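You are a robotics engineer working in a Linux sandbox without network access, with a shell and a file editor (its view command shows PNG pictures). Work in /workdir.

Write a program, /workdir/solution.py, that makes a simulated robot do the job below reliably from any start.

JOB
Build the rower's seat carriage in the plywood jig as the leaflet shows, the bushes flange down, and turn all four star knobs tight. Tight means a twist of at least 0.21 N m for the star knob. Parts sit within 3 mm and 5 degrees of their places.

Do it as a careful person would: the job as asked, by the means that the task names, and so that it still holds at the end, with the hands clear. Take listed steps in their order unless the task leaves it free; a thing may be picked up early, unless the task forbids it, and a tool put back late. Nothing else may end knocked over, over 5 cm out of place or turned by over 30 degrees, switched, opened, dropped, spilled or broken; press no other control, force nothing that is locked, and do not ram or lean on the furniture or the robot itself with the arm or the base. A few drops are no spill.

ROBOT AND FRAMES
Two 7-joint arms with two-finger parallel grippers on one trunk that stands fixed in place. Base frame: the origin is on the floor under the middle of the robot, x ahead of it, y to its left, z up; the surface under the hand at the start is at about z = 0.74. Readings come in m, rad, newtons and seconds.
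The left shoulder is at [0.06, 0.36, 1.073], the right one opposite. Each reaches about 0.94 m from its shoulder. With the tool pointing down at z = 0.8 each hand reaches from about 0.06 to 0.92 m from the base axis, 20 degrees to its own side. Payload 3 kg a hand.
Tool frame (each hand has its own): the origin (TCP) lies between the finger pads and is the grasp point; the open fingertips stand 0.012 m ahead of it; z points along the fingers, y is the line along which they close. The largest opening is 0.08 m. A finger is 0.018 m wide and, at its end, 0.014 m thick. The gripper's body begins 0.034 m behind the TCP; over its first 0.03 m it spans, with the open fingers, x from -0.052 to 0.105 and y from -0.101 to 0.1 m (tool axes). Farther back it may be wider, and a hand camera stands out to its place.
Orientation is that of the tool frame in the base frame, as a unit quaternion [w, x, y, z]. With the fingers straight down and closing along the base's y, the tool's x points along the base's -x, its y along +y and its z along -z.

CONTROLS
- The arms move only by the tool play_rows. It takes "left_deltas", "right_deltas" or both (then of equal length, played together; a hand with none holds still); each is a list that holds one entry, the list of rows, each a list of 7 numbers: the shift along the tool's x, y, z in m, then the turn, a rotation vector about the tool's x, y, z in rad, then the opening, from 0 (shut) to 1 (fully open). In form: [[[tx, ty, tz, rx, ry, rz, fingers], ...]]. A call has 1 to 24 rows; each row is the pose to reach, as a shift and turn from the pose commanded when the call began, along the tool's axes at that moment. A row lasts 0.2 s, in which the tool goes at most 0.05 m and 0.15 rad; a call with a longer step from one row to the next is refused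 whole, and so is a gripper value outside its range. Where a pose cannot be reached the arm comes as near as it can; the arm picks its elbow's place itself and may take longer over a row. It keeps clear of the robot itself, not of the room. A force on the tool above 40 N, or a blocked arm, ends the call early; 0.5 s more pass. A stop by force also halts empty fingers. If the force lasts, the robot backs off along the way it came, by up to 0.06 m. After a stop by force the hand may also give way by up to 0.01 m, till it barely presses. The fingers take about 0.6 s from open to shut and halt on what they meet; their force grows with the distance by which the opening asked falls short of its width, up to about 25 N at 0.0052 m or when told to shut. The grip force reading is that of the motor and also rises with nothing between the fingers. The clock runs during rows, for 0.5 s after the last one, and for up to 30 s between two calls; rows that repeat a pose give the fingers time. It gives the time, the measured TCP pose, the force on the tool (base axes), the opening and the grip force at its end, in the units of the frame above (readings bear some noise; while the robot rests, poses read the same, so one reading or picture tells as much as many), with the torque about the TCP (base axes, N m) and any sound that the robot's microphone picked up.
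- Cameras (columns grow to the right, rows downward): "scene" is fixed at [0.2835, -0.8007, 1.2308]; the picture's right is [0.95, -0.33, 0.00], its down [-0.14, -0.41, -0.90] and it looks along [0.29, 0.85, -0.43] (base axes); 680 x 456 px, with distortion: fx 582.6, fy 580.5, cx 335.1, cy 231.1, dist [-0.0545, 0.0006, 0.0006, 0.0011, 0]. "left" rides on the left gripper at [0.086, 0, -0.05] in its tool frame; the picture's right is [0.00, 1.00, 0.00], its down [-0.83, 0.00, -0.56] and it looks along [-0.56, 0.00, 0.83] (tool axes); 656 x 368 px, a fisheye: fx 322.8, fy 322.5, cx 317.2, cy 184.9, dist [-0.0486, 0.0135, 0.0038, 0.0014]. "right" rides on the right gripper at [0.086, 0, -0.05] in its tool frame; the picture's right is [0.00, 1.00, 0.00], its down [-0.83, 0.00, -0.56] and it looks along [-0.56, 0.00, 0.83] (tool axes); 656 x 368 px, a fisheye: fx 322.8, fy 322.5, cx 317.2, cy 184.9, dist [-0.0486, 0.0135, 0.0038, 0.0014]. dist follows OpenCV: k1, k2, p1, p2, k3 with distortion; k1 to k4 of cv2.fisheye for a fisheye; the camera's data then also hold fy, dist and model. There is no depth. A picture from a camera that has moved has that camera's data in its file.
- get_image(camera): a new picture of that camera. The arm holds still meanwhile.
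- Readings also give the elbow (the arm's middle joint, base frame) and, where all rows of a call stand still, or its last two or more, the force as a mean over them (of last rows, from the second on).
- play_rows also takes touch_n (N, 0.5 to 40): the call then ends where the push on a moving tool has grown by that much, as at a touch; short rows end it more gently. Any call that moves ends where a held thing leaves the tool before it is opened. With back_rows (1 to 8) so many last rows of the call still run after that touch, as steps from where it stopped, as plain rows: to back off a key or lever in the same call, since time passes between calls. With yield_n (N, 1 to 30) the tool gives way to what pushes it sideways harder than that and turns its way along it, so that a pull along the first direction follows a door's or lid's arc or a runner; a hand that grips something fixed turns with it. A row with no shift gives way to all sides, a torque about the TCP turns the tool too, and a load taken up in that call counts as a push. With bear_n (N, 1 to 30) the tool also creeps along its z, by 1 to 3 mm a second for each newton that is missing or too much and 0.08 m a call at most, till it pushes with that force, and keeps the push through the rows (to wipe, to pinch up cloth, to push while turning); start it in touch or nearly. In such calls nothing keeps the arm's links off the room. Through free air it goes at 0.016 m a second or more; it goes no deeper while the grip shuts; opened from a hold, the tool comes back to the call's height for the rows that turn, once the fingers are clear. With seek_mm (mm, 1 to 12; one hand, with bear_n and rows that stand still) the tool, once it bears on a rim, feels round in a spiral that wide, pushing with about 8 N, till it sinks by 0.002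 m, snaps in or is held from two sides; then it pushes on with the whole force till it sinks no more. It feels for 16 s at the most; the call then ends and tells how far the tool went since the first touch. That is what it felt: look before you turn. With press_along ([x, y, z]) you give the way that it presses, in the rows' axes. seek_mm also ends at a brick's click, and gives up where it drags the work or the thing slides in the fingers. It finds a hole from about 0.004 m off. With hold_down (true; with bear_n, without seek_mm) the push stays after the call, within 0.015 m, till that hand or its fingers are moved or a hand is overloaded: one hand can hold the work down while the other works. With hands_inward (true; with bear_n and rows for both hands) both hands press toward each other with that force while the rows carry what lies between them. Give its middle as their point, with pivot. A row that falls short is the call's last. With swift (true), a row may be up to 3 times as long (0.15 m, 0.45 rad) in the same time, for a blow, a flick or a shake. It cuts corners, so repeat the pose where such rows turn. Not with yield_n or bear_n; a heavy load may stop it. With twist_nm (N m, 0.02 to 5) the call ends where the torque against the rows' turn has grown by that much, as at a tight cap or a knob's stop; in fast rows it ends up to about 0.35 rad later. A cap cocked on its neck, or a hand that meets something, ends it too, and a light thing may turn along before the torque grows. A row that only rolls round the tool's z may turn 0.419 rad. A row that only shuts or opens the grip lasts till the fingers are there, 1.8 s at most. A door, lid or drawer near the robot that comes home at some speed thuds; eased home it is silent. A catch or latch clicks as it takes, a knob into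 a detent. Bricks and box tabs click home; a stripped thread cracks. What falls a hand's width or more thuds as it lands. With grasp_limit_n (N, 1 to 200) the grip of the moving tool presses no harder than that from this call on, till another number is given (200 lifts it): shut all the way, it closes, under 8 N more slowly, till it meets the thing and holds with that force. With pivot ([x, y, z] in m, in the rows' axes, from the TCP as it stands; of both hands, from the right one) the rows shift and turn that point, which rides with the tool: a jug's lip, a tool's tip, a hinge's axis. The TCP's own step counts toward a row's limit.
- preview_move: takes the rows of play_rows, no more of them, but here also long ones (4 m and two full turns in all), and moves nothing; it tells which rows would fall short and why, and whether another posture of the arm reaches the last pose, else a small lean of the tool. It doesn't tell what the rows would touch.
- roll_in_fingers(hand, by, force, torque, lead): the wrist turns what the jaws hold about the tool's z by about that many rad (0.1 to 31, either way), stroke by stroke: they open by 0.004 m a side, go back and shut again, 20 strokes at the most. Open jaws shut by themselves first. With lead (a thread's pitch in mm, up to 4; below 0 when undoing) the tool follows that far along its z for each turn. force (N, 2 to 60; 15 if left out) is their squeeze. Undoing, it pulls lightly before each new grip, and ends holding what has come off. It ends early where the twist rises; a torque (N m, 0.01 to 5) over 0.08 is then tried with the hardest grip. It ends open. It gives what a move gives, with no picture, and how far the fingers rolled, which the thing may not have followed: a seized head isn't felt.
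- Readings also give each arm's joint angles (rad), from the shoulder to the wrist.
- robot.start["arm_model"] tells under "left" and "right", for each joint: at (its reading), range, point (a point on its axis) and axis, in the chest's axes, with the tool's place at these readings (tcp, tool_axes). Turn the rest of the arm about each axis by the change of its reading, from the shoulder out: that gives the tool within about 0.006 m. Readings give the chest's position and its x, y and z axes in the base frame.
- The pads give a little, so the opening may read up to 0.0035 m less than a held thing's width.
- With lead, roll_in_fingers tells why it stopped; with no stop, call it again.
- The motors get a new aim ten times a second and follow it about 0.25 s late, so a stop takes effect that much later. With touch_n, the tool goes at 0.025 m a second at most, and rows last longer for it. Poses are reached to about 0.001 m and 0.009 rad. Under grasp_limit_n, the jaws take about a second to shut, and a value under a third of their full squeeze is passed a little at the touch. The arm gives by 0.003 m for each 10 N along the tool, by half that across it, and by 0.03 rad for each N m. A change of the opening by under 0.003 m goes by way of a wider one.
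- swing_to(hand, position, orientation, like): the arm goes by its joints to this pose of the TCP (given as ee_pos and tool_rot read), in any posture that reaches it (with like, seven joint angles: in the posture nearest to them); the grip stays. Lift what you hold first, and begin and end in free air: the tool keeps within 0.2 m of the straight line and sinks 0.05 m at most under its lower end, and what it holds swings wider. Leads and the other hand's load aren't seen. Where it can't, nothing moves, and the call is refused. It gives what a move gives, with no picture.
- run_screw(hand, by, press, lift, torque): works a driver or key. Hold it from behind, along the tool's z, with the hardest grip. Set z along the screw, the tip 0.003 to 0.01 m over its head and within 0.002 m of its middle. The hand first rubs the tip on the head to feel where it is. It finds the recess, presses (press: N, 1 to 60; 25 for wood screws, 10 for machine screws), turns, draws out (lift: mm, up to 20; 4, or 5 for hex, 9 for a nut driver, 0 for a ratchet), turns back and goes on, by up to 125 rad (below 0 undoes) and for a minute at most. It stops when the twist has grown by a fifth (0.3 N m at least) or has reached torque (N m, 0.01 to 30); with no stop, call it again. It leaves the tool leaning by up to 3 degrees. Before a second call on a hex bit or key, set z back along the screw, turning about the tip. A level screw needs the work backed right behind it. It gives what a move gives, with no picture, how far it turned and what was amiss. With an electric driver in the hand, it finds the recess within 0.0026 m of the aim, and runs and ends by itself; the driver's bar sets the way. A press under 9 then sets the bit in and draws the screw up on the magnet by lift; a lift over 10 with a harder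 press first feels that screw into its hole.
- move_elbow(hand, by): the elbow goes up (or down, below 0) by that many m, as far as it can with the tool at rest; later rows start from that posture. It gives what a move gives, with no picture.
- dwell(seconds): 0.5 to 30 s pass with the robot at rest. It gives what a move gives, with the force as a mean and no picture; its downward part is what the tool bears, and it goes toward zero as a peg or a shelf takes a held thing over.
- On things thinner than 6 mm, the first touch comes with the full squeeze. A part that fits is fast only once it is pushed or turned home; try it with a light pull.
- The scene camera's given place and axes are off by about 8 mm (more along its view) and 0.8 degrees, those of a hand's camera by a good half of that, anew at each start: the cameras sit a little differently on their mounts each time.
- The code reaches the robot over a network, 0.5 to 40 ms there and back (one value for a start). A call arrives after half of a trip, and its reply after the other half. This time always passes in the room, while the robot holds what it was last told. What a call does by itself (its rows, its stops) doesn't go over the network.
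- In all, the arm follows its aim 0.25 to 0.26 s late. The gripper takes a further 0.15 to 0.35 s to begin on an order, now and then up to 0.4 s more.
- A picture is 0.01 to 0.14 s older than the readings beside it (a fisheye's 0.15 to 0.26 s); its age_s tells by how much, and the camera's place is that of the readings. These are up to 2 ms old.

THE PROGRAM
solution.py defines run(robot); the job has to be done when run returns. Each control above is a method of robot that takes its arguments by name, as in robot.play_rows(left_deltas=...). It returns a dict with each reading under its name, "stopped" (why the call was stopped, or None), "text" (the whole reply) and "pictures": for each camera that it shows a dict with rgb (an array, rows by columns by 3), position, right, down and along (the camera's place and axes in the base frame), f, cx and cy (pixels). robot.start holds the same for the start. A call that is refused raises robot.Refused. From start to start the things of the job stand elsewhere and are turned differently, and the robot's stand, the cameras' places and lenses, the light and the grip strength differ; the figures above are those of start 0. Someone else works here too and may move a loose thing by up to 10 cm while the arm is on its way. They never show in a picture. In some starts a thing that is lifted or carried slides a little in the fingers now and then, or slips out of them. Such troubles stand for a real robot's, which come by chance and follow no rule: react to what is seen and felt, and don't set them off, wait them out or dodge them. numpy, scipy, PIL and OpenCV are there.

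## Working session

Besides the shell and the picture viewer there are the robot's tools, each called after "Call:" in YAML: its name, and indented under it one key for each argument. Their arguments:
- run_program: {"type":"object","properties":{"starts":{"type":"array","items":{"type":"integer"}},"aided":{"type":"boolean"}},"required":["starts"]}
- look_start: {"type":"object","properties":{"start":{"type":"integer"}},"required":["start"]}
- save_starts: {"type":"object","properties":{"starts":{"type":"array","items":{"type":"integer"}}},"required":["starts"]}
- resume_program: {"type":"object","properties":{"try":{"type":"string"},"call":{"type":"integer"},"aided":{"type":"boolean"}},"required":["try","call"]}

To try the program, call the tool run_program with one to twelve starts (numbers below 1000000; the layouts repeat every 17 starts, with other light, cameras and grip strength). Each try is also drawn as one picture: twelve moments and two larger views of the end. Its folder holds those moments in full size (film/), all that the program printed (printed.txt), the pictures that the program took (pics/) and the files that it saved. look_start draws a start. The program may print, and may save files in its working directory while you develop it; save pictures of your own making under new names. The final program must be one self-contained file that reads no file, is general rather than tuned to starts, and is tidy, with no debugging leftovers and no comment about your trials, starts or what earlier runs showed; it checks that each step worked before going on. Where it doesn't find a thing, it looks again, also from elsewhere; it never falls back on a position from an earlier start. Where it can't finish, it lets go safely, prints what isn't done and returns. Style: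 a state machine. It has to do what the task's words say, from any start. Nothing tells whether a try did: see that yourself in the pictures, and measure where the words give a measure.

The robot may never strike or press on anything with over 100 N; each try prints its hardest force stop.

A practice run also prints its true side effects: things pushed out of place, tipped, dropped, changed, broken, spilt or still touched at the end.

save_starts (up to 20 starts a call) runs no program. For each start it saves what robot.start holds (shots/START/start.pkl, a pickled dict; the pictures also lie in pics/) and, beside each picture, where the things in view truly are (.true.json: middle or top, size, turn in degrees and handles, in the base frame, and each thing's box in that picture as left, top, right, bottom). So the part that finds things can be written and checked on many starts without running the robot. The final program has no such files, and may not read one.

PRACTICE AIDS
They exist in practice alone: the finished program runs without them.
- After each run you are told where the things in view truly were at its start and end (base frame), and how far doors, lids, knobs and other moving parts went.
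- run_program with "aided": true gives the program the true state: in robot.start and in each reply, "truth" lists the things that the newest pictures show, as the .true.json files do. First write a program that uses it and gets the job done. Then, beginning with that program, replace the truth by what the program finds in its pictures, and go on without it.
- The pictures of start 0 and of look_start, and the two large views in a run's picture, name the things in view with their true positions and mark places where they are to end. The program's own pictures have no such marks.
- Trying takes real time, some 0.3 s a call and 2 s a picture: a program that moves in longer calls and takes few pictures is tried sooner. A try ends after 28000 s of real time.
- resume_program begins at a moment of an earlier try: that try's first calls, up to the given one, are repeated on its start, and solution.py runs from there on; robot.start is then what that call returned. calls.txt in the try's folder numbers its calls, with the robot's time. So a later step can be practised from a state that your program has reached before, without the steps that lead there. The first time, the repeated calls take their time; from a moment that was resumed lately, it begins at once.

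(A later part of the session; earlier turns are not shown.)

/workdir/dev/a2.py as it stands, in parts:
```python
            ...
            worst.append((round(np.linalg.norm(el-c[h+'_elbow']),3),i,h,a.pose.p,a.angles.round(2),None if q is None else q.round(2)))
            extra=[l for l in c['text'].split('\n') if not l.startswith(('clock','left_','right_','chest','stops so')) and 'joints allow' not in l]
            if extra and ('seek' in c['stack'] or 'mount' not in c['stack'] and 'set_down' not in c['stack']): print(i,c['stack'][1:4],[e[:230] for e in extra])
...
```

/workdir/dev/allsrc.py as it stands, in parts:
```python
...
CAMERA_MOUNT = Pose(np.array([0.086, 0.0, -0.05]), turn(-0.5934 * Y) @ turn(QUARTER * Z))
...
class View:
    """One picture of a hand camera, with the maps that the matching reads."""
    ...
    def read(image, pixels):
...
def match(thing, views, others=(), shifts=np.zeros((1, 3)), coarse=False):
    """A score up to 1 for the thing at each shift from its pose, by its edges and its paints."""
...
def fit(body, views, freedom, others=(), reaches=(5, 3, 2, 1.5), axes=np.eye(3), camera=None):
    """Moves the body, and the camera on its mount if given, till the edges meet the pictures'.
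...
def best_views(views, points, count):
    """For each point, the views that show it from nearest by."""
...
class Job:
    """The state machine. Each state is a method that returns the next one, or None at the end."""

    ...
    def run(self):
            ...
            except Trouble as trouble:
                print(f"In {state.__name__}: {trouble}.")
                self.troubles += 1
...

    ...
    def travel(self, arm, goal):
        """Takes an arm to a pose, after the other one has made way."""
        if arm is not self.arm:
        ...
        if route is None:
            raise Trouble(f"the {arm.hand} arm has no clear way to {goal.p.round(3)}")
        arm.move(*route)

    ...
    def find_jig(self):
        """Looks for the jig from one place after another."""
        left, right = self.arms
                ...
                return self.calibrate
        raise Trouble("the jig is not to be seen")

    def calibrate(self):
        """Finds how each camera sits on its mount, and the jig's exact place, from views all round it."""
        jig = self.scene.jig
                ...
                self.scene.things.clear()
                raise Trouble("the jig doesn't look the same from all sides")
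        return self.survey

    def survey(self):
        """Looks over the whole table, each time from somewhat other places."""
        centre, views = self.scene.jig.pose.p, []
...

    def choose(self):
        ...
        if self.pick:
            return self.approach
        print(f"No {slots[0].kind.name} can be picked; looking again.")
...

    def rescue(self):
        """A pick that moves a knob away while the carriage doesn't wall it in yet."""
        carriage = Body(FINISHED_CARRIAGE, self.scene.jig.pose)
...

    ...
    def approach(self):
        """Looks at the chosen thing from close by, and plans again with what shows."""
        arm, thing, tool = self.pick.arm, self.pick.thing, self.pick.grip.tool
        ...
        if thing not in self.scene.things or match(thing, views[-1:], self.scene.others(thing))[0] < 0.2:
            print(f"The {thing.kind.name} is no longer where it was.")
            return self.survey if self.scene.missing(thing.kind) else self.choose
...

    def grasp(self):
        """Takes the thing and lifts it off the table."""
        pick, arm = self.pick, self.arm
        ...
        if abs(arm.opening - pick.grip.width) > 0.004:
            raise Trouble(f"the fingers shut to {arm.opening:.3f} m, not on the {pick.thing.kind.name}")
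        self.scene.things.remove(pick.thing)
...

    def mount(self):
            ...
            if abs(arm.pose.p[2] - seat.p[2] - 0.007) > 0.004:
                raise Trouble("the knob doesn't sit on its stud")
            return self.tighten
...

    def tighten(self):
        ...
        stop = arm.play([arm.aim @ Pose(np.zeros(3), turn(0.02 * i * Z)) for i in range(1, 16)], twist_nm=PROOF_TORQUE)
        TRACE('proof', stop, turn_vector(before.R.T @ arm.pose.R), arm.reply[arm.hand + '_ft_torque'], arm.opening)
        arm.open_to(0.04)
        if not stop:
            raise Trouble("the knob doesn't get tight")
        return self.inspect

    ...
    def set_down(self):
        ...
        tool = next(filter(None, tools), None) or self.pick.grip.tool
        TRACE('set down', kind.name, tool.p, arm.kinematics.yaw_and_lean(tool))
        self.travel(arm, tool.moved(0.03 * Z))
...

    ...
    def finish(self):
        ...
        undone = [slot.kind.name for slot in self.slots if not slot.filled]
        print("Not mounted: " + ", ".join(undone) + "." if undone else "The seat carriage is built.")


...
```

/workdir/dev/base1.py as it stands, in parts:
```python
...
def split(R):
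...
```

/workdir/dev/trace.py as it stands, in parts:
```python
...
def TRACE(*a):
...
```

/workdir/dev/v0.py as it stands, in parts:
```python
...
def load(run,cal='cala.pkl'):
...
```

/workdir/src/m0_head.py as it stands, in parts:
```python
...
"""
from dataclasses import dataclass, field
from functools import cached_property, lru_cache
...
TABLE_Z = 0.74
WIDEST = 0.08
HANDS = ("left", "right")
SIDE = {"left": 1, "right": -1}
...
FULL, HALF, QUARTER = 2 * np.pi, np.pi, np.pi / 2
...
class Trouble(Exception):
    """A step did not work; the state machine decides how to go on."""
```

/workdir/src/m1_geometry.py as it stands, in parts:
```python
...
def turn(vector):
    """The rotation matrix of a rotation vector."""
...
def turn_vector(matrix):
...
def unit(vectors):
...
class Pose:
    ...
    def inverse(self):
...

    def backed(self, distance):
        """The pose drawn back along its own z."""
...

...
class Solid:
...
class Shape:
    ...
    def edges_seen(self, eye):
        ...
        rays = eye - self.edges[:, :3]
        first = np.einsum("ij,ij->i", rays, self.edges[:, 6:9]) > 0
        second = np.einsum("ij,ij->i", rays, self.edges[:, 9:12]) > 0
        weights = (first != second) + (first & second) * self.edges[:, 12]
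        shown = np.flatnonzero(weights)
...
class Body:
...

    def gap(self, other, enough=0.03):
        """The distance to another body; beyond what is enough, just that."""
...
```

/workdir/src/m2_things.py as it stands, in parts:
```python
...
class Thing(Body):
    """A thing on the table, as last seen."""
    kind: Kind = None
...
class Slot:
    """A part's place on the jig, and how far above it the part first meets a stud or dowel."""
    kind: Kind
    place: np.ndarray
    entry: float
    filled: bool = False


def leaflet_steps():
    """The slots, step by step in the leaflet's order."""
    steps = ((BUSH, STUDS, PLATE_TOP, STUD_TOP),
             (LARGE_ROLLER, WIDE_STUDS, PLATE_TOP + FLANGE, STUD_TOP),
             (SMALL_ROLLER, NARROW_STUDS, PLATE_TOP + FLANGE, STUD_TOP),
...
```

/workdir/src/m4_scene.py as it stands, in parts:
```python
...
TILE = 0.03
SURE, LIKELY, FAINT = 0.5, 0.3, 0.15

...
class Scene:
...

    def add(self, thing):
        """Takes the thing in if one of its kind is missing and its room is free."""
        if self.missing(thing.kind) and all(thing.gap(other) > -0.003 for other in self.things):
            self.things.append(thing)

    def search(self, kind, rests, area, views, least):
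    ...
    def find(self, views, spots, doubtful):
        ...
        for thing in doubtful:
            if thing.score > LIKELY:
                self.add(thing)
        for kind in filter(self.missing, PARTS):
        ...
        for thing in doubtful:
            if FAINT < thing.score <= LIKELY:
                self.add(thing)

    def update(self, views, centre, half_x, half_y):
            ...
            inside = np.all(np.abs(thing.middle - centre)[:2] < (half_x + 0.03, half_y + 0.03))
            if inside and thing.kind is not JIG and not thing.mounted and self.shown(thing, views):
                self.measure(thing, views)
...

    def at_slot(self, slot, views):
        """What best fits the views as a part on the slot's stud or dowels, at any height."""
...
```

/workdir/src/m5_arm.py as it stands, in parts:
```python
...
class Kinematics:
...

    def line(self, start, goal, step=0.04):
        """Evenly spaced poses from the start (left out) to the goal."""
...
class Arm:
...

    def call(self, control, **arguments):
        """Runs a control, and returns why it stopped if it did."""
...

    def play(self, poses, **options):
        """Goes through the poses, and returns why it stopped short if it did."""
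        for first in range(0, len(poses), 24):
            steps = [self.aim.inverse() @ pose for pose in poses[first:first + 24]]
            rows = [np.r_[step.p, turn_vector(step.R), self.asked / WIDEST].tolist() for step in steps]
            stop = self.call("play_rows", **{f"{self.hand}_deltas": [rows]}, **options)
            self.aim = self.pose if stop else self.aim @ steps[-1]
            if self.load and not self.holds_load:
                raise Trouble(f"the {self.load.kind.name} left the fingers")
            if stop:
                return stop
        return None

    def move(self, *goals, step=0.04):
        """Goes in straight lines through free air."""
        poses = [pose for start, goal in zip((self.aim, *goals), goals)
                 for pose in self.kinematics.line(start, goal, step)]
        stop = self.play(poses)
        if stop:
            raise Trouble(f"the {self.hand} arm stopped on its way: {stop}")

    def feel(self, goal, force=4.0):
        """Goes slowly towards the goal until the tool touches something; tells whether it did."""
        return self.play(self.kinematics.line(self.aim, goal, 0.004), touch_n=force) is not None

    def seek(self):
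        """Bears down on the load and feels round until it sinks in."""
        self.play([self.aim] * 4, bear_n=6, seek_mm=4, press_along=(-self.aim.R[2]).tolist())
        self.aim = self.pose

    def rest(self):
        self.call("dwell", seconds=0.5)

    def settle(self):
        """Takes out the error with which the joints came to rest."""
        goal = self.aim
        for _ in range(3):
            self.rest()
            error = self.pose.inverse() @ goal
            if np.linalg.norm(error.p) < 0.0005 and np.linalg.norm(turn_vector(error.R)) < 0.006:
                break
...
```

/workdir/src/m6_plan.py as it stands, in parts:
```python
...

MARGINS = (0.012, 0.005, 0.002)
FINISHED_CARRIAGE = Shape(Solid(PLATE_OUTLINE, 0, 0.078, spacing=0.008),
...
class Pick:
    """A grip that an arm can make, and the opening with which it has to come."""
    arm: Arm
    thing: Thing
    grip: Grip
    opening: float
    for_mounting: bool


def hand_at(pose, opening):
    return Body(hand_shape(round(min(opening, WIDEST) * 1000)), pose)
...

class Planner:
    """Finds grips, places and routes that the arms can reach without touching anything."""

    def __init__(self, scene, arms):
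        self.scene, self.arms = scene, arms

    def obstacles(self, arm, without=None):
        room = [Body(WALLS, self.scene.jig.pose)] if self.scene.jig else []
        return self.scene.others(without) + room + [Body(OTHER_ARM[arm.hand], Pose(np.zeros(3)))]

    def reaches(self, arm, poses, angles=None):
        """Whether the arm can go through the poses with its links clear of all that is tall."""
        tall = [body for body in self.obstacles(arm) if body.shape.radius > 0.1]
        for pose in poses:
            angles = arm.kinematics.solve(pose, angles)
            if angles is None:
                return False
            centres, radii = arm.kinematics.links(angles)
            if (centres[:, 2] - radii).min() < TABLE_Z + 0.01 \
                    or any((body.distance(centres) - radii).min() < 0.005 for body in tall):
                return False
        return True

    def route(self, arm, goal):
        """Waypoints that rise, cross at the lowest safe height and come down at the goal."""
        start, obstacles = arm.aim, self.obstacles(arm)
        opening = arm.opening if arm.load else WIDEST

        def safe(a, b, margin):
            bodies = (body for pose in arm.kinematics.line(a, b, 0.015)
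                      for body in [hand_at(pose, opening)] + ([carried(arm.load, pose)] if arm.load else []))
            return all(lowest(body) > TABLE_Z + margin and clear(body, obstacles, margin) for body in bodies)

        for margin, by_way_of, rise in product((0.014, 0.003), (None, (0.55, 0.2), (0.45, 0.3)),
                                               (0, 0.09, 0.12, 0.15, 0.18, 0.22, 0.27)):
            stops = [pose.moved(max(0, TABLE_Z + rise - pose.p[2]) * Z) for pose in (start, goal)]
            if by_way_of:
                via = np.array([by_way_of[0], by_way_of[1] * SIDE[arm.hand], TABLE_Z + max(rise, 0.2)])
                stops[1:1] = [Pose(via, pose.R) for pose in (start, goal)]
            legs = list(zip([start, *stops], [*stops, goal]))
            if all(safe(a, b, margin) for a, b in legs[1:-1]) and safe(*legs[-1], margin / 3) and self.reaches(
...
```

View /workdir/pics/a4.png

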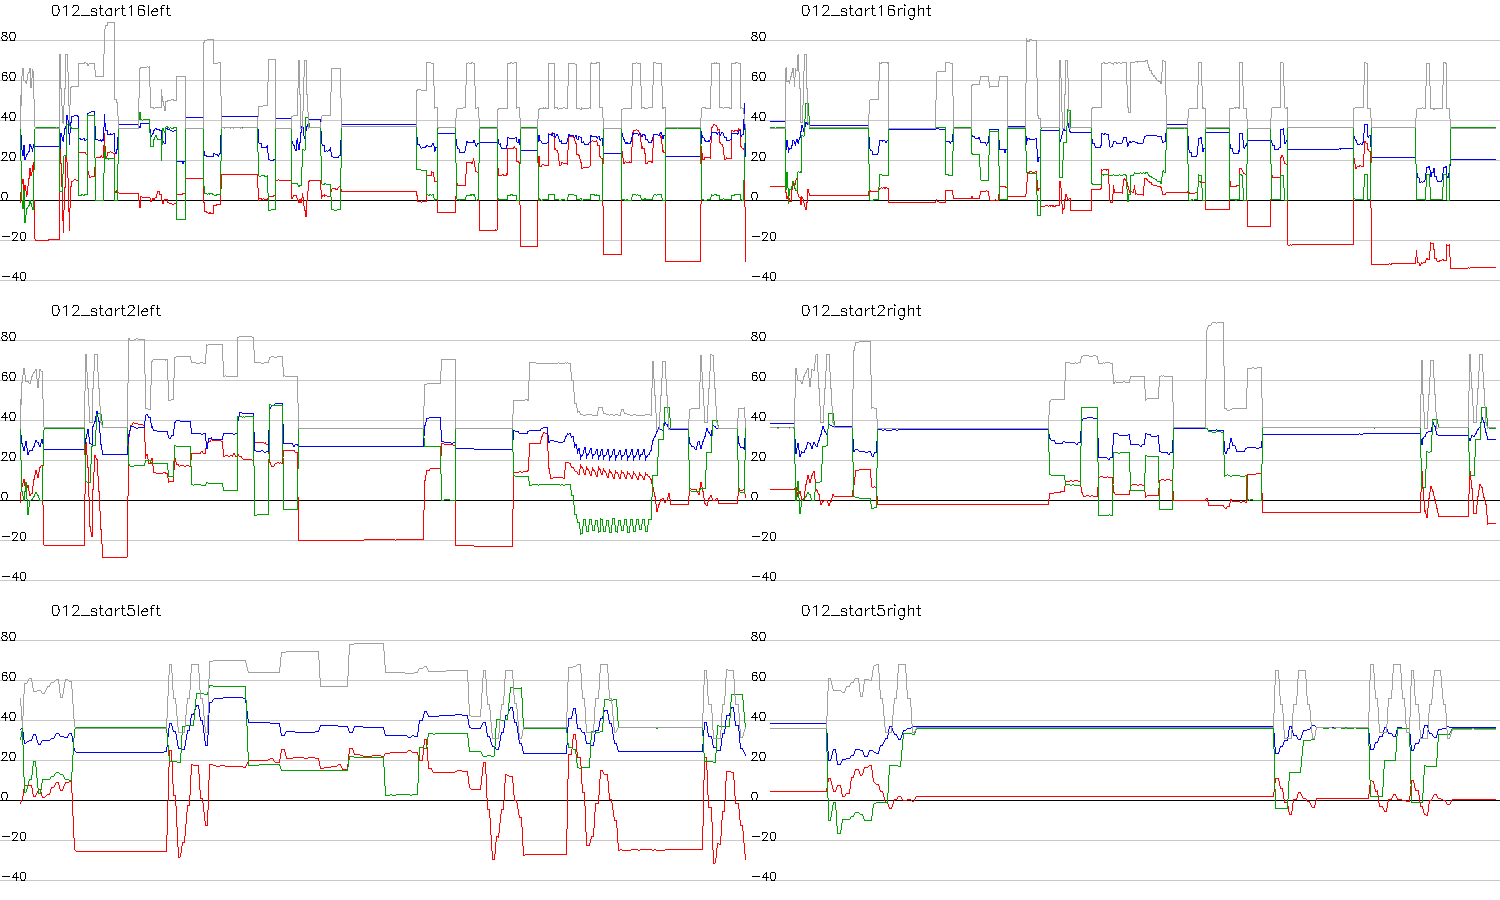

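```bash
cd /workdir; cp -r src dev/src_v1; python3 - <<'E'
import re
def sub(path, old, new, count=1):
    s=open(path).read()
    assert s.count(old)>=1, (path, old)
    open(path,'w').write(s.replace(old,new,count))

sub('src/m0_head.py','from dataclasses import dataclass, field','from dataclasses import dataclass, field')

# things
sub('src/m2_things.py','''    """A part's place on the jig, and how far above it the part first meets a stud or dowel."""
    kind: Kind
    place: np.ndarray
    entry: float
    filled: bool = False
''','''    """A part's place on the jig, and how far above it the part first meets a stud or dowel."""
    kind: Kind
    place: np.ndarray
    entry: float
    part: Thing = None
    tight: bool = False

    @property
    def done(self):
        return self.part is not None and (self.tight or self.kind is not KNOB)
''')
sub('src/m2_things.py','''    """A thing on the table, as last seen."""''','''    """A thing on the table, as last seen. The jig and the parts built into it count as mounted."""''')

# scene
sub('src/m4_scene.py','''    def add(self, thing):
        """Takes the thing in if one of its kind is missing and its room is free."""
        if self.missing(thing.kind) and all(thing.gap(other) > -0.003 for other in self.things):
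            self.things.append(thing)
''','''    def add(self, thing, known=False):
        """Takes the thing in if one of its kind is missing and its room is free; a known one may be on a stud."""
        rivals = [other for other in self.things if not (known and other.mounted)]
        if self.missing(thing.kind) and all(thing.gap(other) > -0.003 for other in rivals):
            self.things.append(thing)
''')
sub('src/m4_scene.py','''            if thing.score > LIKELY:
                self.add(thing)''','''            if thing.score > LIKELY:
                self.add(thing, known=True)''')
sub('src/m4_scene.py','''            if FAINT < thing.score <= LIKELY:
                self.add(thing)''','''            if FAINT < thing.score <= LIKELY:
                self.add(thing, known=True)''')
sub('src/m4_scene.py','if inside and thing.kind is not JIG and not thing.mounted and','if inside and not thing.mounted and')
s=open('src/m4_scene.py').read()
s=s[:s.index('    def at_slot')]+'''    def follow_jig(self, views):
        """Moves the jig and all that is mounted in it, if the views show that it was pushed."""
        jig, others = self.jig, self.others(self.jig)
        views, seen = best_views(views, jig.anchor[None], 6)[0], Thing.of(JIG, jig.pose)
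        fit(seen, views, [0.01, 0.01, 1e-5, 1e-5, 1e-5, 0.05], others, (14, 10, 6, 4, 3, 2, 1.5))
        TRACE('follow jig', (seen.pose.p - jig.pose.p) * 1000, jig.strays(seen.pose) * 1000, match(seen, views, others), match(jig, views, others))
        if jig.strays(seen.pose) > 0.0015 and match(seen, views, others) > match(jig, views, others):
            change = seen.pose @ jig.pose.inverse()
            for thing in self.things:
                if thing.mounted:
                    thing.pose = change @ thing.pose

    def at_slot(self, slot, views):
        """What best fits the views as a part on the slot's stud or dowels, at any height."""
        place = self.jig.pose @ Pose(slot.place)
        others = [thing for thing in self.things if not self.is_at(thing, slot)]
        shifts = np.outer(np.arange(-0.002, slot.entry, 0.001), Z)
        parts = []
        for yaw in np.arange(0, FULL / 6, 0.15) if slot.kind is KNOB else (0,):
            part = Thing.of(slot.kind, place @ Pose(np.zeros(3), turn(yaw * Z)))
            part.pose = part.pose.moved(shifts[match(part, views, others, shifts).argmax()])
            fit(part, views, [0.0003, 0.0003, 0.002, 1e-5, 1e-5, 0.1], others)
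            part.score = match(part, views, others)[0]
            parts.append(part)
        return max(parts, key=lambda part: part.score)

    def is_at(self, thing, slot):
        return thing.kind is slot.kind and np.linalg.norm((self.jig.pose.local(thing.pose.p) - slot.place)[:2]) < 0.005

    def enter(self, slot, part):
        """Notes what was seen at a slot. A part that isn't down stays loose, unless it is a knob on its thread."""
        self.things = [thing for thing in self.things if not self.is_at(thing, slot)]
        present = part.score > PRESENT
        home = present and abs(self.jig.pose.local(part.pose.p)[2] - slot.place[2]) < 0.003
        part.mounted = home or (present and slot.kind is KNOB)
        slot.part, slot.tight = part if part.mounted else None, slot.tight and home
        if present:
            self.things.append(part)
'''
s=s.replace('SURE, LIKELY, FAINT = 0.5, 0.3, 0.15','SURE, PRESENT, LIKELY, FAINT = 0.5, 0.38, 0.3, 0.15')
open('src/m4_scene.py','w').write(s)

sub('src/m1_geometry.py','''    def gap(self, other, enough=0.03):''','''    def strays(self, pose):
        """How far the body's farthest corner would go if it took another pose."""
        return np.linalg.norm(pose.apply(self.shape.corners) - self.pose.apply(self.shape.corners), axis=1).max()

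    def gap(self, other, enough=0.03):''')

# arm
sub('src/m5_arm.py','''    def line(self, start''','''    def swivel(self, angles):
        """How far the elbow is turned out of the upright plane through shoulder and wrist."""
        points = self.forward(angles)[1]
        along, elbow = unit(points[5] - points[0]), points[3] - points[0]
        across = unit(np.cross(Z, along))
        return np.arctan2(elbow @ across, elbow @ np.cross(along, across))

    def line(self, start''')
s=open('src/m5_arm.py').read()
s=s[:s.index('    def play(self')]+'''    def play(self, poses, **options):
        """Goes through the poses, and returns why it stopped short if it did."""
        for first in range(0, len(poses), 24):
            goals = poses[first:first + 24]
            steps = [self.aim.inverse() @ goal for goal in goals]
            rows = [np.r_[step.p, turn_vector(step.R), self.asked / WIDEST].tolist() for step in steps]
            stop = self.call("play_rows", **{f"{self.hand}_deltas": [rows]}, **options)
            if not stop and self.distance_to(goals[-1]) > 0.004: TRACE('off', (self.pose.p - goals[-1].p) * 1000, options)
            self.aim = self.pose if stop or self.distance_to(goals[-1]) > 0.008 else goals[-1].squared()
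            if self.load and not self.holds_load:
                raise Trouble(f"the {self.load.kind.name} left the fingers")
            if stop:
                return stop
        return None

    def move(self, *goals, step=0.04):
        """Goes in straight lines through free air."""
        poses = [pose for start, goal in zip((self.aim, *goals), goals)
                 for pose in self.kinematics.line(start, goal, step)]
        stop = self.play(poses)
        if stop:
            raise Trouble(f"the {self.hand} arm stopped on its way: {stop}")

    def feel(self, goal, force=4.0):
        """Goes slowly towards the goal until the tool touches something; tells whether it did."""
        return "force" in (self.play(self.kinematics.line(self.aim, goal, 0.004), touch_n=force) or "")

    def seek(self):
        """Bears down on the load and feels round until it sinks in."""
        self.play([self.aim] * 4, bear_n=6, seek_mm=4, press_along=(-self.aim.R[2]).tolist())
        self.aim = self.pose

    def roll(self, torque):
        """Screws on what lies between the fingers for a while; tells whether the twist has risen."""
        self.load = None
        self.call("roll_in_fingers", hand=self.hand, by=31, force=15, torque=torque, lead=THREAD_PITCH * 1000)
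        self.aim, self.asked = self.pose, self.opening
        return "twist" in self.reply["text"]

    def twist(self, torque):
        """Turns the grip a little to the right; tells whether it met that torque."""
        turns = [self.aim @ Pose(np.zeros(3), turn(0.02 * i * Z)) for i in range(1, 16)]
        return "torque" in (self.play(turns, twist_nm=torque) or "")

    def raise_elbow(self):
        """Brings the elbow back up if it has wandered sideways, where the room's wall is."""
        if abs(self.kinematics.swivel(self.angles)) > 0.2:
            TRACE('elbow', self.kinematics.swivel(self.angles), self.angles, self.pose.p, self.reply['clock'])
            self.call("move_elbow", hand=self.hand, by=0.1)
            TRACE('  now', self.kinematics.swivel(self.angles), self.angles, self.pose.p, self.reply['clock'])

    def rest(self):
        self.call("dwell", seconds=0.5)

    def settle(self, goal):
        """Takes out the error with which the joints came to rest near the goal."""
        for _ in range(3):
            self.rest()
            error = self.pose.inverse() @ goal
            if np.linalg.norm(error.p) < 0.0005 and np.linalg.norm(turn_vector(error.R)) < 0.006:
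                break
            self.aim = goal @ Pose(-0.8 * error.p, turn(-0.8 * turn_vector(error.R)))
            self.move(goal)

    def open_to(self, width):
        self.load, self.asked = None, min(width, WIDEST)
        self.play([self.aim])

    def shut(self):
        self.asked = 0.0
        self.play([self.aim])

    def look(self):
        self.rest()
        picture = self.robot.get_image(camera=self.hand)["pictures"][self.hand]
        return View(picture, self.camera, self.pose.p, self.opening)
'''
s=s.replace('''    def call(self, control''','''    def distance_to(self, pose):
        return np.linalg.norm(self.pose.p - pose.p)

    def call(self, control''')
open('src/m5_arm.py','w').write(s)
sub('src/m1_geometry.py','''    def backed(self, distance):''','''    def squared(self):
        """The pose with its axes rid of rounding errors."""
        return Pose(self.p, turn(turn_vector(self.R)))

    def backed(self, distance):''')

# planner
p='src/m6_plan.py'
sub(p,'MARGINS = (0.012, 0.005, 0.002)','ROOMY, TIGHT = (0.012, 0.005, 0.002), (0.0, -0.002)')
sub(p,'''    """A grip that an arm can make, and the opening with which it has to come."""
    arm: Arm
    thing: Thing
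    grip: Grip
    opening: float
    for_mounting: bool
''','''    """A grip that an arm can make, with the margin that the hand then keeps from other things."""
    arm: Arm
    thing: Thing
    grip: Grip
    margin: float
    for_mounting: bool

    @property
    def opening(self):
        return self.grip.width + 0.008 + self.margin
''')
s=open(p).read()
s=s[:s.index('class Planner:')]+'''class Planner:
    """Finds grips, places and routes that the arms can reach without touching anything."""

    def __init__(self, scene, arms):
        self.scene, self.arms = scene, arms
        self.failures = []

    def obstacles(self, arm, without=None):
        room = [Body(WALLS, self.scene.jig.pose)] if self.scene.jig else []
        return self.scene.others(without) + room + [Body(OTHER_ARM[arm.hand], Pose(np.zeros(3)))]

    def passes(self, arm, poses, angles=None):
        """Whether the arm can go through the poses with its links clear of all that is tall."""
        tall = [body for body in self.obstacles(arm) if body.shape.radius > 0.1]
        for pose in poses:
            angles = arm.kinematics.solve(pose, angles)
            if angles is None:
                return False
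            centres, radii = arm.kinematics.links(angles)
            if (centres[:, 2] - radii).min() < TABLE_Z + 0.01 \\
                    or any((body.distance(centres) - radii).min() < 0.005 for body in tall):
                return False
        return True

    def reaches(self, arm, poses):
        """Whether the arm passes the poses, and has not failed above or at one of them just before."""
        failed = any(other is arm and np.linalg.norm((pose.p - goal.p)[:2]) < 0.015 and np.trace(pose.R.T @ goal.R) > 2.9
                     for other, goal in self.failures for pose in poses)
        return not failed and self.passes(arm, poses)

    def route(self, arm, goal):
        """Waypoints that rise, cross at the lowest safe height and come down at the goal, or None."""
        start, obstacles = arm.aim, self.obstacles(arm)
        opening = arm.opening if arm.load else WIDEST
        straightened = [tool_down(arm.kinematics.yaw_and_lean(pose)[0]) for pose in (start, goal)]

        def safe(a, b, margin, floor):
            bodies = (body for pose in arm.kinematics.line(a, b, 0.015)
                      for body in [hand_at(pose, opening)] + ([carried(arm.load, pose)] if arm.load else []))
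            return all(lowest(body) > TABLE_Z + floor and clear(body, obstacles, margin) for body in bodies)

        for (margin, floor), by_way_of, rise in product(((0.014, 0.058), (0.003, 0.003)), (None, (0.55, 0.2), (0.48, 0.3)),
                                                        (0, 0.09, 0.12, 0.15, 0.18, 0.22, 0.27)):
            stops = [pose.moved(max(0, TABLE_Z + rise - pose.p[2]) * Z) for pose in (start, goal)]
            if by_way_of:
                via = np.array([by_way_of[0], by_way_of[1] * SIDE[arm.hand], TABLE_Z + max(rise, 0.18)])
                stops[1:1] = [Pose(via, R) for R in (start.R, *straightened, goal.R)]
            legs = list(zip([start, *stops], [*stops, goal]))
            if all(safe(a, b, margin, floor) for a, b in legs[1:-1]) and safe(*legs[-1], margin / 3, 0.001) \\
                    and self.passes(arm, [pose for leg in legs for pose in arm.kinematics.line(*leg)], arm.angles):
                return [b for a, b in legs if np.linalg.norm(a.p - b.p) + np.abs(a.R - b.R).max() > 1e-5]
        return None

    def vantages(self, arm, point, yaw, distance=0.23):
        """Tool poses from which the arm's camera has the point before it, the nearest to a yaw first."""
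        for away, pitch in product((0, 0.6, -0.6, 1.3, -1.3, 2.2, -2.2), (0.25, 0, -0.3, 0.6)):
            R = tool_down(yaw + away, pitch)
            pose = Pose(point - R @ CAMERA_MOUNT.apply(distance * Z), R)
            if self.reaches(arm, [pose]) and clear(hand_at(pose, WIDEST), self.obstacles(arm), 0.02):
                yield pose

    def picks(self, thing, grips, for_mounting, margins=ROOMY, arms=None, extra=()):
        """The picks that the arms can make of some grips, the roomiest first."""
        arms = arms or sorted(self.arms, key=lambda arm: np.linalg.norm(arm.park.p - thing.middle))
        for margin, arm in product(margins, arms):
            obstacles = [*self.obstacles(arm, thing), *extra]
            for grip in grips:
                pick, tool = Pick(arm, thing, grip, margin, for_mounting), grip.tool
                hands = (hand_at(tool.backed(back), pick.opening) for back in (0, 0.025, 0.05))
                if arm.kinematics.within_length(tool) and all(clear(hand, obstacles, margin) for hand in hands) \\
                        and clear(hand_at(tool, pick.opening), [thing], 0.002) \\
                        and self.reaches(arm, [tool, tool.backed(0.06), tool.moved(0.06 * Z)]):
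                    yield pick

    def again(self, pick):
        """The same pick on the thing as it is now known, or None if it has become much tighter."""
        def change(grip):
            step = grip.tool.inverse() @ pick.grip.tool
            return np.linalg.norm(step.p) + 0.1 * np.linalg.norm(turn_vector(step.R))

        margins = (*ROOMY, *TIGHT, -0.003)
        margins = margins[:margins.index(pick.margin) + 2]
        grips = [grip for grip in sorted(grips_on(pick.thing, pick.for_mounting), key=change)[:3] if change(grip) < 0.03]
        return first(first(self.picks(pick.thing, [grip], pick.for_mounting, margins, [pick.arm])) for grip in grips)

    def mounting(self, arm, load, width, slots, favourite=None, without=None):
        """A slot and the tool's pose with the load seated in it, or None."""
        slots = sorted(slots, key=lambda slot: (slot is not favourite, -SIDE[arm.hand] * slot.place[1] - slot.place[0]))
        obstacles = self.obstacles(arm, without)
        strays = [thing for thing in self.scene.others(without) if thing.kind in PARTS and not thing.mounted]
        for margin, slot in product(ROOMY[1:], slots):
            place = self.scene.jig.pose @ Pose(slot.place)
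            seats = [place @ symmetry @ load.pose.inverse() for symmetry in load.kind.symmetries]
            for seat in sorted(seats, key=arm.strain) if clear(Thing.of(load.kind, place), strays, 0.001) else ():
                if seat.R[2, 2] < -0.97 and self.reaches(arm, [seat, seat.moved(0.09 * Z)]) \\
                        and clear(hand_at(seat, width + 0.01), obstacles, margin):
                    return slot, seat
        return None

    def direct(self, thing, slots, margins=ROOMY, extra=()):
        """A pick after which the same grip can mount the thing, or None."""
        picks = one_of_each_fashion(self.picks(thing, grips_on(thing, True), True, margins, extra=extra))
        return first(pick for pick in islice(picks, 30)
                     if self.mounting(pick.arm, pick.grip.load, pick.grip.width, slots, without=thing))

    def free_spots(self, near, without):
        """Spots on the bare table before the robot, away from all else, the handiest first."""
        spots = np.array([[x, y, TABLE_Z] for x, y in product(np.arange(0.42, 0.76, 0.04), np.arange(-0.4, 0.41, 0.04))])
        room = np.min([thing.distance(spots + 0.01 * Z) for thing in self.scene.others(without)], axis=0)
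        spots, room = spots[room > 0.045], room[room > 0.045]
        cost = (np.linalg.norm(spots[:, :2] - (0.52, 0), axis=1) + 0.4 * np.linalg.norm(spots - near, axis=1)
                - 4 * np.minimum(room, 0.12))
        chosen = []
        for spot in spots[cost.argsort()]:
            if all(np.linalg.norm(spot - other) > 0.06 for other in [near * (1, 1, 0) + TABLE_Z * Z, *chosen]):
                chosen.append(spot)
        return chosen[:16]

    def handy(self, thing, slots):
        """Whether the thing can be mounted from where it is or, if it lies, be set upright."""
        if thing.pose.R[2, 2] > 0.99:
            carriage = [Body(FINISHED_CARRIAGE, self.scene.jig.pose)] if thing.kind is KNOB else []
            return self.direct(thing, slots, extra=carriage) is not None
        return any(self.picks(thing, [grip for grip in grips_on(thing, False) if standing(grip.load, grip.width, Z)], False))

    def put_downs(self, arm, load, width, up, spots, slots=None, without=None):
        """Tool poses that stand the load on a spot. With slots, it must then be handy for them."""
        stand = standing(load, width, up)
        obstacles = self.obstacles(arm, without)
        for spot in spots if stand else ():
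            tools = [Pose(spot, turn(yaw * Z)) @ stand @ load.pose.inverse() for yaw in np.arange(16) * FULL / 16]
            tools = (tool for tool in sorted(tools, key=arm.strain)
                     if clear(carried(load, tool), obstacles, 0.02)
                     and all(clear(hand_at(tool.backed(back), width + 0.014), obstacles, 0.012) for back in (0, 0.05))
                     and self.reaches(arm, [tool, tool.backed(0.05), tool.moved(0.1 * Z)]))
            for tool in islice(tools, 1 if load.kind in ROUND and up is Z else 3):
                if slots is None or self.handy(carried(load, tool), slots):
                    yield tool

    def detour(self, thing, slots, margins):
        """A pick after which the thing can be put down in a better way or place, or None."""
        spots, grips = self.free_spots(thing.middle, thing), grips_on(thing, False)
        for up, assured in ways_to_stand(thing.kind):
            picks = self.picks(thing, [grip for grip in grips if standing(grip.load, grip.width, up)], False, margins)
            for pick in islice(one_of_each_fashion(picks), 8):
                if any(self.put_downs(pick.arm, pick.grip.load, pick.grip.width, up, spots, slots if assured else None, thing)):
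                    return pick
        return None
'''
s=s.replace('''def hand_at(pose''','''def first(options):
    return next(filter(None, options), None)


def hand_at(pose''')
open(p,'w').write(s)
sub('src/m5_arm.py','''    def call(self, control''','''    def strain(self, pose):
        """A measure of how far a tool pose is turned from the one that suits this arm best."""
        return -np.trace(pose.R.T @ tool_down(-0.6 * SIDE[self.hand]))

    def call(self, control''')
sub('src/m5_arm.py','''        for first in range(0, len(poses), 24):
            goals = poses[first:first + 24]''','''        for start in range(0, len(poses), 24):
            goals = poses[start:start + 24]''')
sub('src/m1_geometry.py','''        first = np.einsum("ij,ij->i", rays, self.edges[:, 6:9]) > 0
        second = np.einsum("ij,ij->i", rays, self.edges[:, 9:12]) > 0
        weights = (first != second) + (first & second) * self.edges[:, 12]''','''        one = np.einsum("ij,ij->i", rays, self.edges[:, 6:9]) > 0
        other = np.einsum("ij,ij->i", rays, self.edges[:, 9:12]) > 0
        weights = (one != other) + (one & other) * self.edges[:, 12]''')
E
cat > src/m7_job.py <<'E'
# ---------------------------------------------------------------------------------------------
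# The job

TIGHTENING_TORQUE, PROOF_TORQUE = 0.32, 0.25
MOST_STEPS, MOST_TROUBLES, MOST_MISSES = 260, 20, 4


class Job:
    """The state machine. Each state is a method that returns the next one, or None at the end."""

    def __init__(self, robot):
        self.arms = [Arm(robot, hand) for hand in HANDS]
        self.scene = Scene()
        self.planner = Planner(self.scene, self.arms)
        self.slots = leaflet_steps()
        self.arm = self.arms[0]
        self.pick = self.slot = self.seat = None
        self.troubles = self.surveys = self.misses = 0

    def run(self):
        state = self.find_jig
        for _ in range(MOST_STEPS):
            state = self.attempt(state)
            if state is None or self.troubles >= MOST_TROUBLES:
                break
        self.finish()

    def attempt(self, state):
        try:
            return state()
        except Trouble as trouble:
            print(f"In {state.__name__}: {trouble}.")
            self.troubles += 1
            return self.recover

    def finish(self):
        """Puts down what is still held, takes the hands away and reports."""
        self.attempt(self.withdraw)
        for _ in range(2):
            if self.arm.load:
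                self.attempt(self.set_down)
        self.attempt(self.leave)
        undone = [slot.kind.name for slot in self.slots if not slot.done]
        print("Not done: " + ", ".join(undone) + "." if undone else "The seat carriage is built.")

    # Helpers

    def due(self):
        """The slots of the leaflet's present step that are not done."""
        undone = [slot for slot in self.slots if not slot.done]
        return [slot for slot in undone if slot.kind is undone[0].kind]

    def empty_slots(self, kind):
        return [slot for slot in self.slots if slot.kind is kind and not slot.part]

    def can_travel(self, arm, goal):
        return arm is not self.arm or self.planner.route(arm, goal) is not None

    def travel(self, arm, goal):
        """Takes an arm to a pose, after the other one has made way."""
        if arm is not self.arm:
            self.travel(self.arm, self.arm.park)
            self.arm = arm
        arm.raise_elbow()
        route = self.planner.route(arm, goal)
        try:
            if route is None:
                raise Trouble(f"the {arm.hand} arm has no clear way to {goal.p.round(3)}")
            arm.move(*route)
        except Trouble:
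            if arm.holds_load or not arm.load:
                self.planner.failures.append((arm, goal))
            raise

    def view_from(self, arm, poses):
        """A list with the view from the first of the poses that the arm gets to, or an empty one."""
        pose = first(pose for pose in islice(poses, 3) if self.can_travel(arm, pose))
        if pose is None:
            return []
        self.travel(arm, pose)
        return [arm.look()]

    def load_slid(self):
        """Looks how the part sits in the fingers, and tells whether it has slid there."""
        arm = self.arm
        view = arm.look()
        part = carried(arm.load, view.tool)
        fit(part, [view], [0.003, 0.0003, 0.003, 0.005, 0.08, 0.01], reaches=(12, 8, 5, 3, 2, 1.5), axes=view.tool.R)
        seen = view.tool.inverse() @ part.pose
        TRACE('load', (seen.apply(part.shape.middle) - arm.load.middle) * 1000, turn_vector(seen.R @ arm.load.pose.R.T), match(part, [view]), arm.load.strays(seen) * 1000)
        slid = arm.load.strays(seen) > 0.004
        if slid:
            arm.load.pose = seen
        return slid

    def withdraw(self):
        """Lifts the hand gently, clear of the studs if it is among them; what is stuck is let go."""
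        arm = self.arm
        among_studs = self.scene.jig and np.linalg.norm((arm.aim.p - self.scene.jig.pose.p)[:2]) < 0.15
        above = arm.aim.moved(np.clip(TABLE_Z + 0.15 - arm.aim.p[2], 0, 0.15 if among_studs else 0.04) * Z)
        if arm.holds_load and not arm.feel(above, 10):
            return
        if not arm.asked:
            arm.open_to(arm.opening + 0.01)
        arm.feel(above, 10)

    def leave(self):
        self.travel(self.arm, self.arm.park)

    # States

    def find_jig(self):
        """Looks for the jig from one place after another."""
        for arm in self.arms:
            arm.move(arm.park)
        for x, y in ((0.62, 0.04), (0.62, 0.16), (0.62, -0.08), (0.72, 0.04), (0.52, 0.04)):
            views = self.view_from(self.arm, self.planner.vantages(self.arm, np.array([x, y, TABLE_Z]), 0, 0.32))
            self.scene.search(JIG, JIG.rests, [(tile, views) for tile in tiles((x, y), 0.18, 0.24)], views, LIKELY)
            if self.scene.jig:
                return self.calibrate
        raise Trouble("the jig is not to be seen")

    def calibrate(self):
        """Finds how each camera sits on its mount, and the jig's exact place, from views all round it."""
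        jig = self.scene.jig
        for arm in sorted(self.arms, key=lambda arm: arm is not self.arm):
            side, views = SIDE[arm.hand], []
            for yaw, pitch, x, y in ((0, 0.3, 0, 0), (0, 0, -0.02, 0.09), (0, 0, -0.02, -0.07), (0, -0.25, 0, 0),
                                     (0.8, 0.1, -0.02, 0.02), (-0.8, 0.1, 0, 0), (-1.6, 0, 0, 0),
                                     (-1.6, 0.1, -0.09, 0), (-2.4, 0.3, 0, 0), (-3.1, 0.35, 0, 0)):
                R = tool_down(side * yaw, pitch)
                pose = Pose(jig.pose.p + (x, side * y, 0.025) - R @ CAMERA_MOUNT.apply(0.225 * Z), R)
                views += self.view_from(arm, [pose] if self.planner.reaches(arm, [pose]) else [])
            arm.camera.error = Pose(np.zeros(3))
            fit(jig, views, [0.01, 0.01, 0.001, 1e-4, 1e-4, 0.05], reaches=(20, 14, 10, 6, 4, 3, 2, 2, 1.5, 1.5),
                camera=arm.camera)
            TRACE('jig', jig.pose.p, turn_vector(jig.pose.R), match(jig, views), len(views))
            if match(jig, views)[0] < LIKELY:
                raise Trouble("the jig doesn't look the same from all sides")
        jig.mounted = True
        return self.survey

    def survey(self):
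        """Looks over the whole table, each time from somewhat other places."""
        centre, views = self.scene.jig.pose.p, []
        shift = 0.03 * np.array([-(self.surveys % 2), (self.surveys + 1) % 3 - 1, 0])
        self.surveys += 1
        for arm in sorted(self.arms, key=lambda arm: arm is not self.arm):
            for row, y in enumerate((0.09, 0.27, 0.43)):
                for x in (0.07, -0.1, -0.27)[::(-1) ** row]:
                    poses = (Pose(centre + shift + (x - back, SIDE[arm.hand] * y, 0.25), tool_down(0, pitch))
                             for pitch, back in ((0.25, 0), (0.1, 0.03), (0, 0.06), (0, 0.1)))
                    views += self.view_from(arm, (pose for pose in poses if self.planner.reaches(arm, [pose])))
        self.scene.follow_jig(views)
        for slot in self.due():
            part = self.scene.at_slot(slot, best_views(views, centre[None], 6)[0])
            TRACE('slot', slot.kind.name, (part.pose.p - self.scene.jig.pose.apply(slot.place)) * 1000, part.score)
            self.scene.enter(slot, part)
        self.scene.update(views, centre + 0.015 * X, 0.36, 0.555)
        TRACE('survey', len(views), *[(t.kind.name, t.middle, t.score) for t in self.scene.things if t.score < 0.5 or t.pose.R[2, 2] < 0.9999], 'missing', [k.name for k in FIXTURES + PARTS if self.scene.missing(k)])
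        return self.choose

    def choose(self):
        """Decides what to do next."""
        slots = self.due()
        if not slots:
            return None
        self.slot = first(slot for slot in slots if slot.part)
        if self.slot:
            return self.regrip
        self.pick = self.rescue() or first(self.next_pick(slots, margins) for margins in (ROOMY, TIGHT))
        if self.pick:
            return self.approach
        print(f"No {slots[0].kind.name} can be picked as things stand.")
        self.planner.failures.clear()
        self.misses += 1
        return self.survey if self.misses < MOST_MISSES else None

    def rescue(self):
        """A pick that moves a knob away while the carriage doesn't wall it in yet."""
        carriage, slots = Body(FINISHED_CARRIAGE, self.scene.jig.pose), self.empty_slots(KNOB)
        knobs = [knob for knob in self.scene.loose(KNOB) if self.empty_slots(COVER) and carriage.gap(knob, 0.1) < 0.1
                 and not self.planner.direct(knob, slots, extra=[carriage])]
        return first(self.planner.detour(knob, slots, margins) for margins in (ROOMY, TIGHT) for knob in knobs)

    def next_pick(self, slots, margins):
        """A pick that fills one of the slots, else one that sets a part up again or clears its neighbourhood."""
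        things = sorted(self.scene.loose(slots[0].kind), key=lambda thing: np.linalg.norm(thing.middle - self.arm.aim.p))
        neighbours = [other for thing in things for kind in PARTS for other in self.scene.loose(kind)
                      if other not in things and thing.gap(other, 0.08) < 0.08]
        return first(chain((self.planner.direct(thing, slots, margins) for thing in things),
                           (self.planner.detour(thing, self.empty_slots(thing.kind), margins) for thing in things + neighbours)))

    def approach(self):
        """Looks at the chosen thing from close by, and plans again with what shows."""
        arm, thing, tool = self.pick.arm, self.pick.thing, self.pick.grip.tool
        yaw = arm.kinematics.yaw_and_lean(tool)[0]
        views = self.view_from(arm, self.planner.vantages(arm, thing.anchor, yaw + 0.7 * np.sign(-0.8 * SIDE[arm.hand] - yaw)))
        self.travel(arm, tool.backed(0.06))
        views.append(arm.look())
        self.scene.update(views, thing.middle, 0.15, 0.15)
        TRACE('approach', thing.kind.name, thing.middle, thing.score, *[match(thing, [view], self.scene.others(thing))[0] for view in views])
        if thing in self.scene.things and match(thing, views[-1:], self.scene.others(thing))[0] > 0.2:
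            self.pick = self.planner.again(self.pick)
            return self.grasp if self.pick else self.choose
        print(f"The {thing.kind.name} is no longer where it was.")
        self.scene.update(views[-1:], thing.middle, 0.15, 0.15)
        return self.survey if self.scene.missing(thing.kind) else self.choose

    def grasp(self):
        """Takes the thing and lifts it off the table."""
        pick, arm, tool = self.pick, self.arm, self.pick.grip.tool
        arm.open_to(pick.opening)
        arm.move(tool.backed(0.05))
        touched = arm.feel(tool)
        if arm.distance_to(tool) > 0.004:
            self.planner.failures.append((arm, tool))
            raise Trouble(f"the hand didn't get to the {pick.thing.kind.name}")
        arm.settle(tool.backed(arm.distance_to(tool) + 0.001) if touched else tool)
        error = (arm.pose.inverse() @ tool).p * (1, 0, 1)
        arm.shut()
        TRACE('grasp', arm.hand, arm.kinematics.yaw_and_lean(tool), 'margin', pick.margin, touched, error * 1000, arm.opening)
        if abs(arm.opening - pick.grip.width) > 0.004:
            self.planner.failures.append((arm, tool))
            raise Trouble(f"the fingers shut to {arm.opening:.3f} m, not on the {pick.thing.kind.name}")
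        self.scene.things.remove(pick.thing)
        arm.load, arm.load_width = Thing.of(pick.thing.kind, pick.grip.load.pose.moved(error)), arm.opening
        if arm.feel(arm.aim.moved(0.03 * Z), 12):
            arm.open_to(pick.opening)
            raise Trouble(f"the {pick.thing.kind.name} doesn't come away")
        return self.carry

    def carry(self):
        """Takes the part over its slot, if its turn has come and the grip suits."""
        arm, slots = self.arm, self.due()
        plan = arm.load.kind is slots[0].kind and self.planner.mounting(arm, arm.load, arm.load_width, slots, self.slot)
        if not plan:
            return self.set_down
        self.slot, self.seat = plan
        self.travel(arm, self.seat.moved((STUD_TOP - self.slot.place[2] + 0.022) * Z))
        return self.carry if self.load_slid() else self.mount

    def mount(self):
        """Lowers the part onto its stud or dowels, feeling for them if it doesn't slip on by itself."""
        arm, slot, seat = self.arm, self.slot, self.seat
        before = seat.moved((slot.entry + 0.006) * Z)
        if arm.feel(before):
            raise Trouble(f"the {slot.kind.name} met something above its place")
        arm.settle(before)
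        arm.feel(seat.moved(-0.005 * Z))
        TRACE('felt', (arm.pose.p - seat.p) * 1000)
        if arm.pose.p[2] - seat.p[2] > 0.002:
            arm.seek()
            TRACE('sought', (arm.pose.p - seat.p) * 1000, arm.reply['stopped'] is not None)
        offset = arm.pose.p - seat.p
        if slot.kind is KNOB:
            if not 0.003 < offset[2] < 0.012 or np.linalg.norm(offset[:2]) > 0.003:
                raise Trouble("the knob doesn't sit on its stud")
            return self.tighten
        if offset[2] > 0.006:
            raise Trouble(f"the {slot.kind.name} doesn't go home")
        arm.open_to(arm.load_width + 0.01)
        return self.inspect

    def regrip(self):
        """Brings the open fingers down round a knob that is on its stud but not known to be tight."""
        arm, knob, hold = self.arm, self.slot.part, KNOB.holds[0]
        tool = min((knob.pose @ symmetry @ hold.tool for symmetry in KNOB.symmetries), key=arm.strain)
        self.seat = tool.moved((self.scene.jig.pose.apply(self.slot.place)[2] - knob.pose.p[2]) * Z)
        self.travel(arm, tool.backed(0.05))
        arm.open_to(hold.width + 0.016)
        if arm.feel(tool):
            raise Trouble("the hand didn't get round the knob")
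        arm.settle(tool)
        return self.tighten

    def tighten(self):
        """Screws the knob down, and proves it tight with a twist of its own."""
        arm = self.arm
        for _ in range(4):
            risen = arm.roll(TIGHTENING_TORQUE)
            TRACE('roll', (arm.pose.p - self.seat.p) * 1000, [l for l in arm.reply['text'].split('\n') if not l.startswith(('clock', 'left_', 'right_', 'chest', 'stops so')) and 'joints allow' not in l])
            if risen or arm.pose.p[2] < self.seat.p[2] - 0.004:
                break
        arm.shut()
        self.slot.tight = abs(arm.opening - KNOB.holds[0].width) < 0.005 and arm.twist(PROOF_TORQUE)
        TRACE('proof', arm.reply['stopped'], arm.reply[arm.hand + '_ft_torque'], arm.opening)
        arm.open_to(0.04)
        if not self.slot.tight:
            raise Trouble("the knob doesn't get tight")
        return self.inspect

    def inspect(self):
        """Draws back from the slot and looks whether the part sits in it, in doubt from more sides."""
        arm, slot, jig = self.arm, self.slot, self.scene.jig
        arm.move(arm.aim.moved((jig.pose.p[2] + 0.13 - arm.aim.p[2]) * Z), step=0.015)
        arm.open_to(WIDEST)
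        views = [arm.look()]
        for yaw in (0.5, -1.7, None):
            part = self.scene.at_slot(slot, views)
            TRACE('inspect', slot.kind.name, (part.pose.p - jig.pose.apply(slot.place)) * 1000, part.score)
            if yaw is None or part.score > SURE and np.linalg.norm(jig.pose.local(part.pose.p) - slot.place) < 0.003:
                break
            views += self.view_from(arm, self.planner.vantages(arm, part.middle, yaw * SIDE[arm.hand]))
        self.scene.enter(slot, part)
        if not slot.done:
            raise Trouble(f"the {slot.kind.name} is not in its place")
        self.planner.failures.clear()
        self.misses = 0
        return self.choose

    def set_down(self):
        """Stands the held part on a free spot, as fit for mounting as the grip allows, or else where it was."""
        arm, kind = self.arm, self.arm.load.kind
        self.load_slid()
        spots = self.planner.free_spots(arm.aim.p, None)
        tools = chain(*(self.planner.put_downs(arm, arm.load, arm.load_width, up, spots, self.empty_slots(kind) if assured else None)
                        for up, assured in ways_to_stand(kind)))
        tool = first(tool for tool in islice(tools, 8) if self.can_travel(arm, tool.moved(0.03 * Z))) or self.pick.grip.tool
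        TRACE('set down', kind.name, tool.p, arm.kinematics.yaw_and_lean(tool))
        self.travel(arm, tool.moved(0.03 * Z))
        arm.feel(tool.moved(-0.012 * Z), 3)
        TRACE('touched', (arm.pose.p - tool.p) * 1000)
        thing = carried(arm.load, arm.pose)
        self.scene.things.append(thing)
        arm.open_to(arm.load_width + 0.014)
        arm.move(arm.aim.backed(0.05), step=0.01)
        arm.open_to(WIDEST)
        self.scene.update([arm.look()], thing.middle, 0.06, 0.06)
        return self.choose

    def recover(self):
        """Gets the hand clear after a trouble, and takes up the work from what it then finds."""
        if not (self.scene.jig and self.scene.jig.mounted):
            self.scene.things.clear()
            return self.find_jig
        self.withdraw()
        if self.arm.load:
            return self.set_down
        self.travel(self.arm, self.arm.park)
        self.arm.open_to(WIDEST)
        return self.survey


def run(robot):
    Job(robot).run()
E
ls runs/012_start5/pics | head -5; cat runs/012_start5/pics/$(ls runs/012_start5/pics | grep json | head -1)
```

```text
000_left.json
000_left.png
000_right.json
000_right.png
000_scene.json
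{"position": [0.4207, 0.3011, 1.1337], "right": [-0.0013, 1.0, 0.0006], "down": [0.826, 0.0007, 0.5637], "along": [0.5637, 0.0012, -0.826], "f": 322.8, "cx": 317.2, "cy": 184.9, "fy": 322.5, "dist": [-0.0486, 0.0135, 0.0038, 0.0014], "model": "fisheye", "age_s": 0.184}
```

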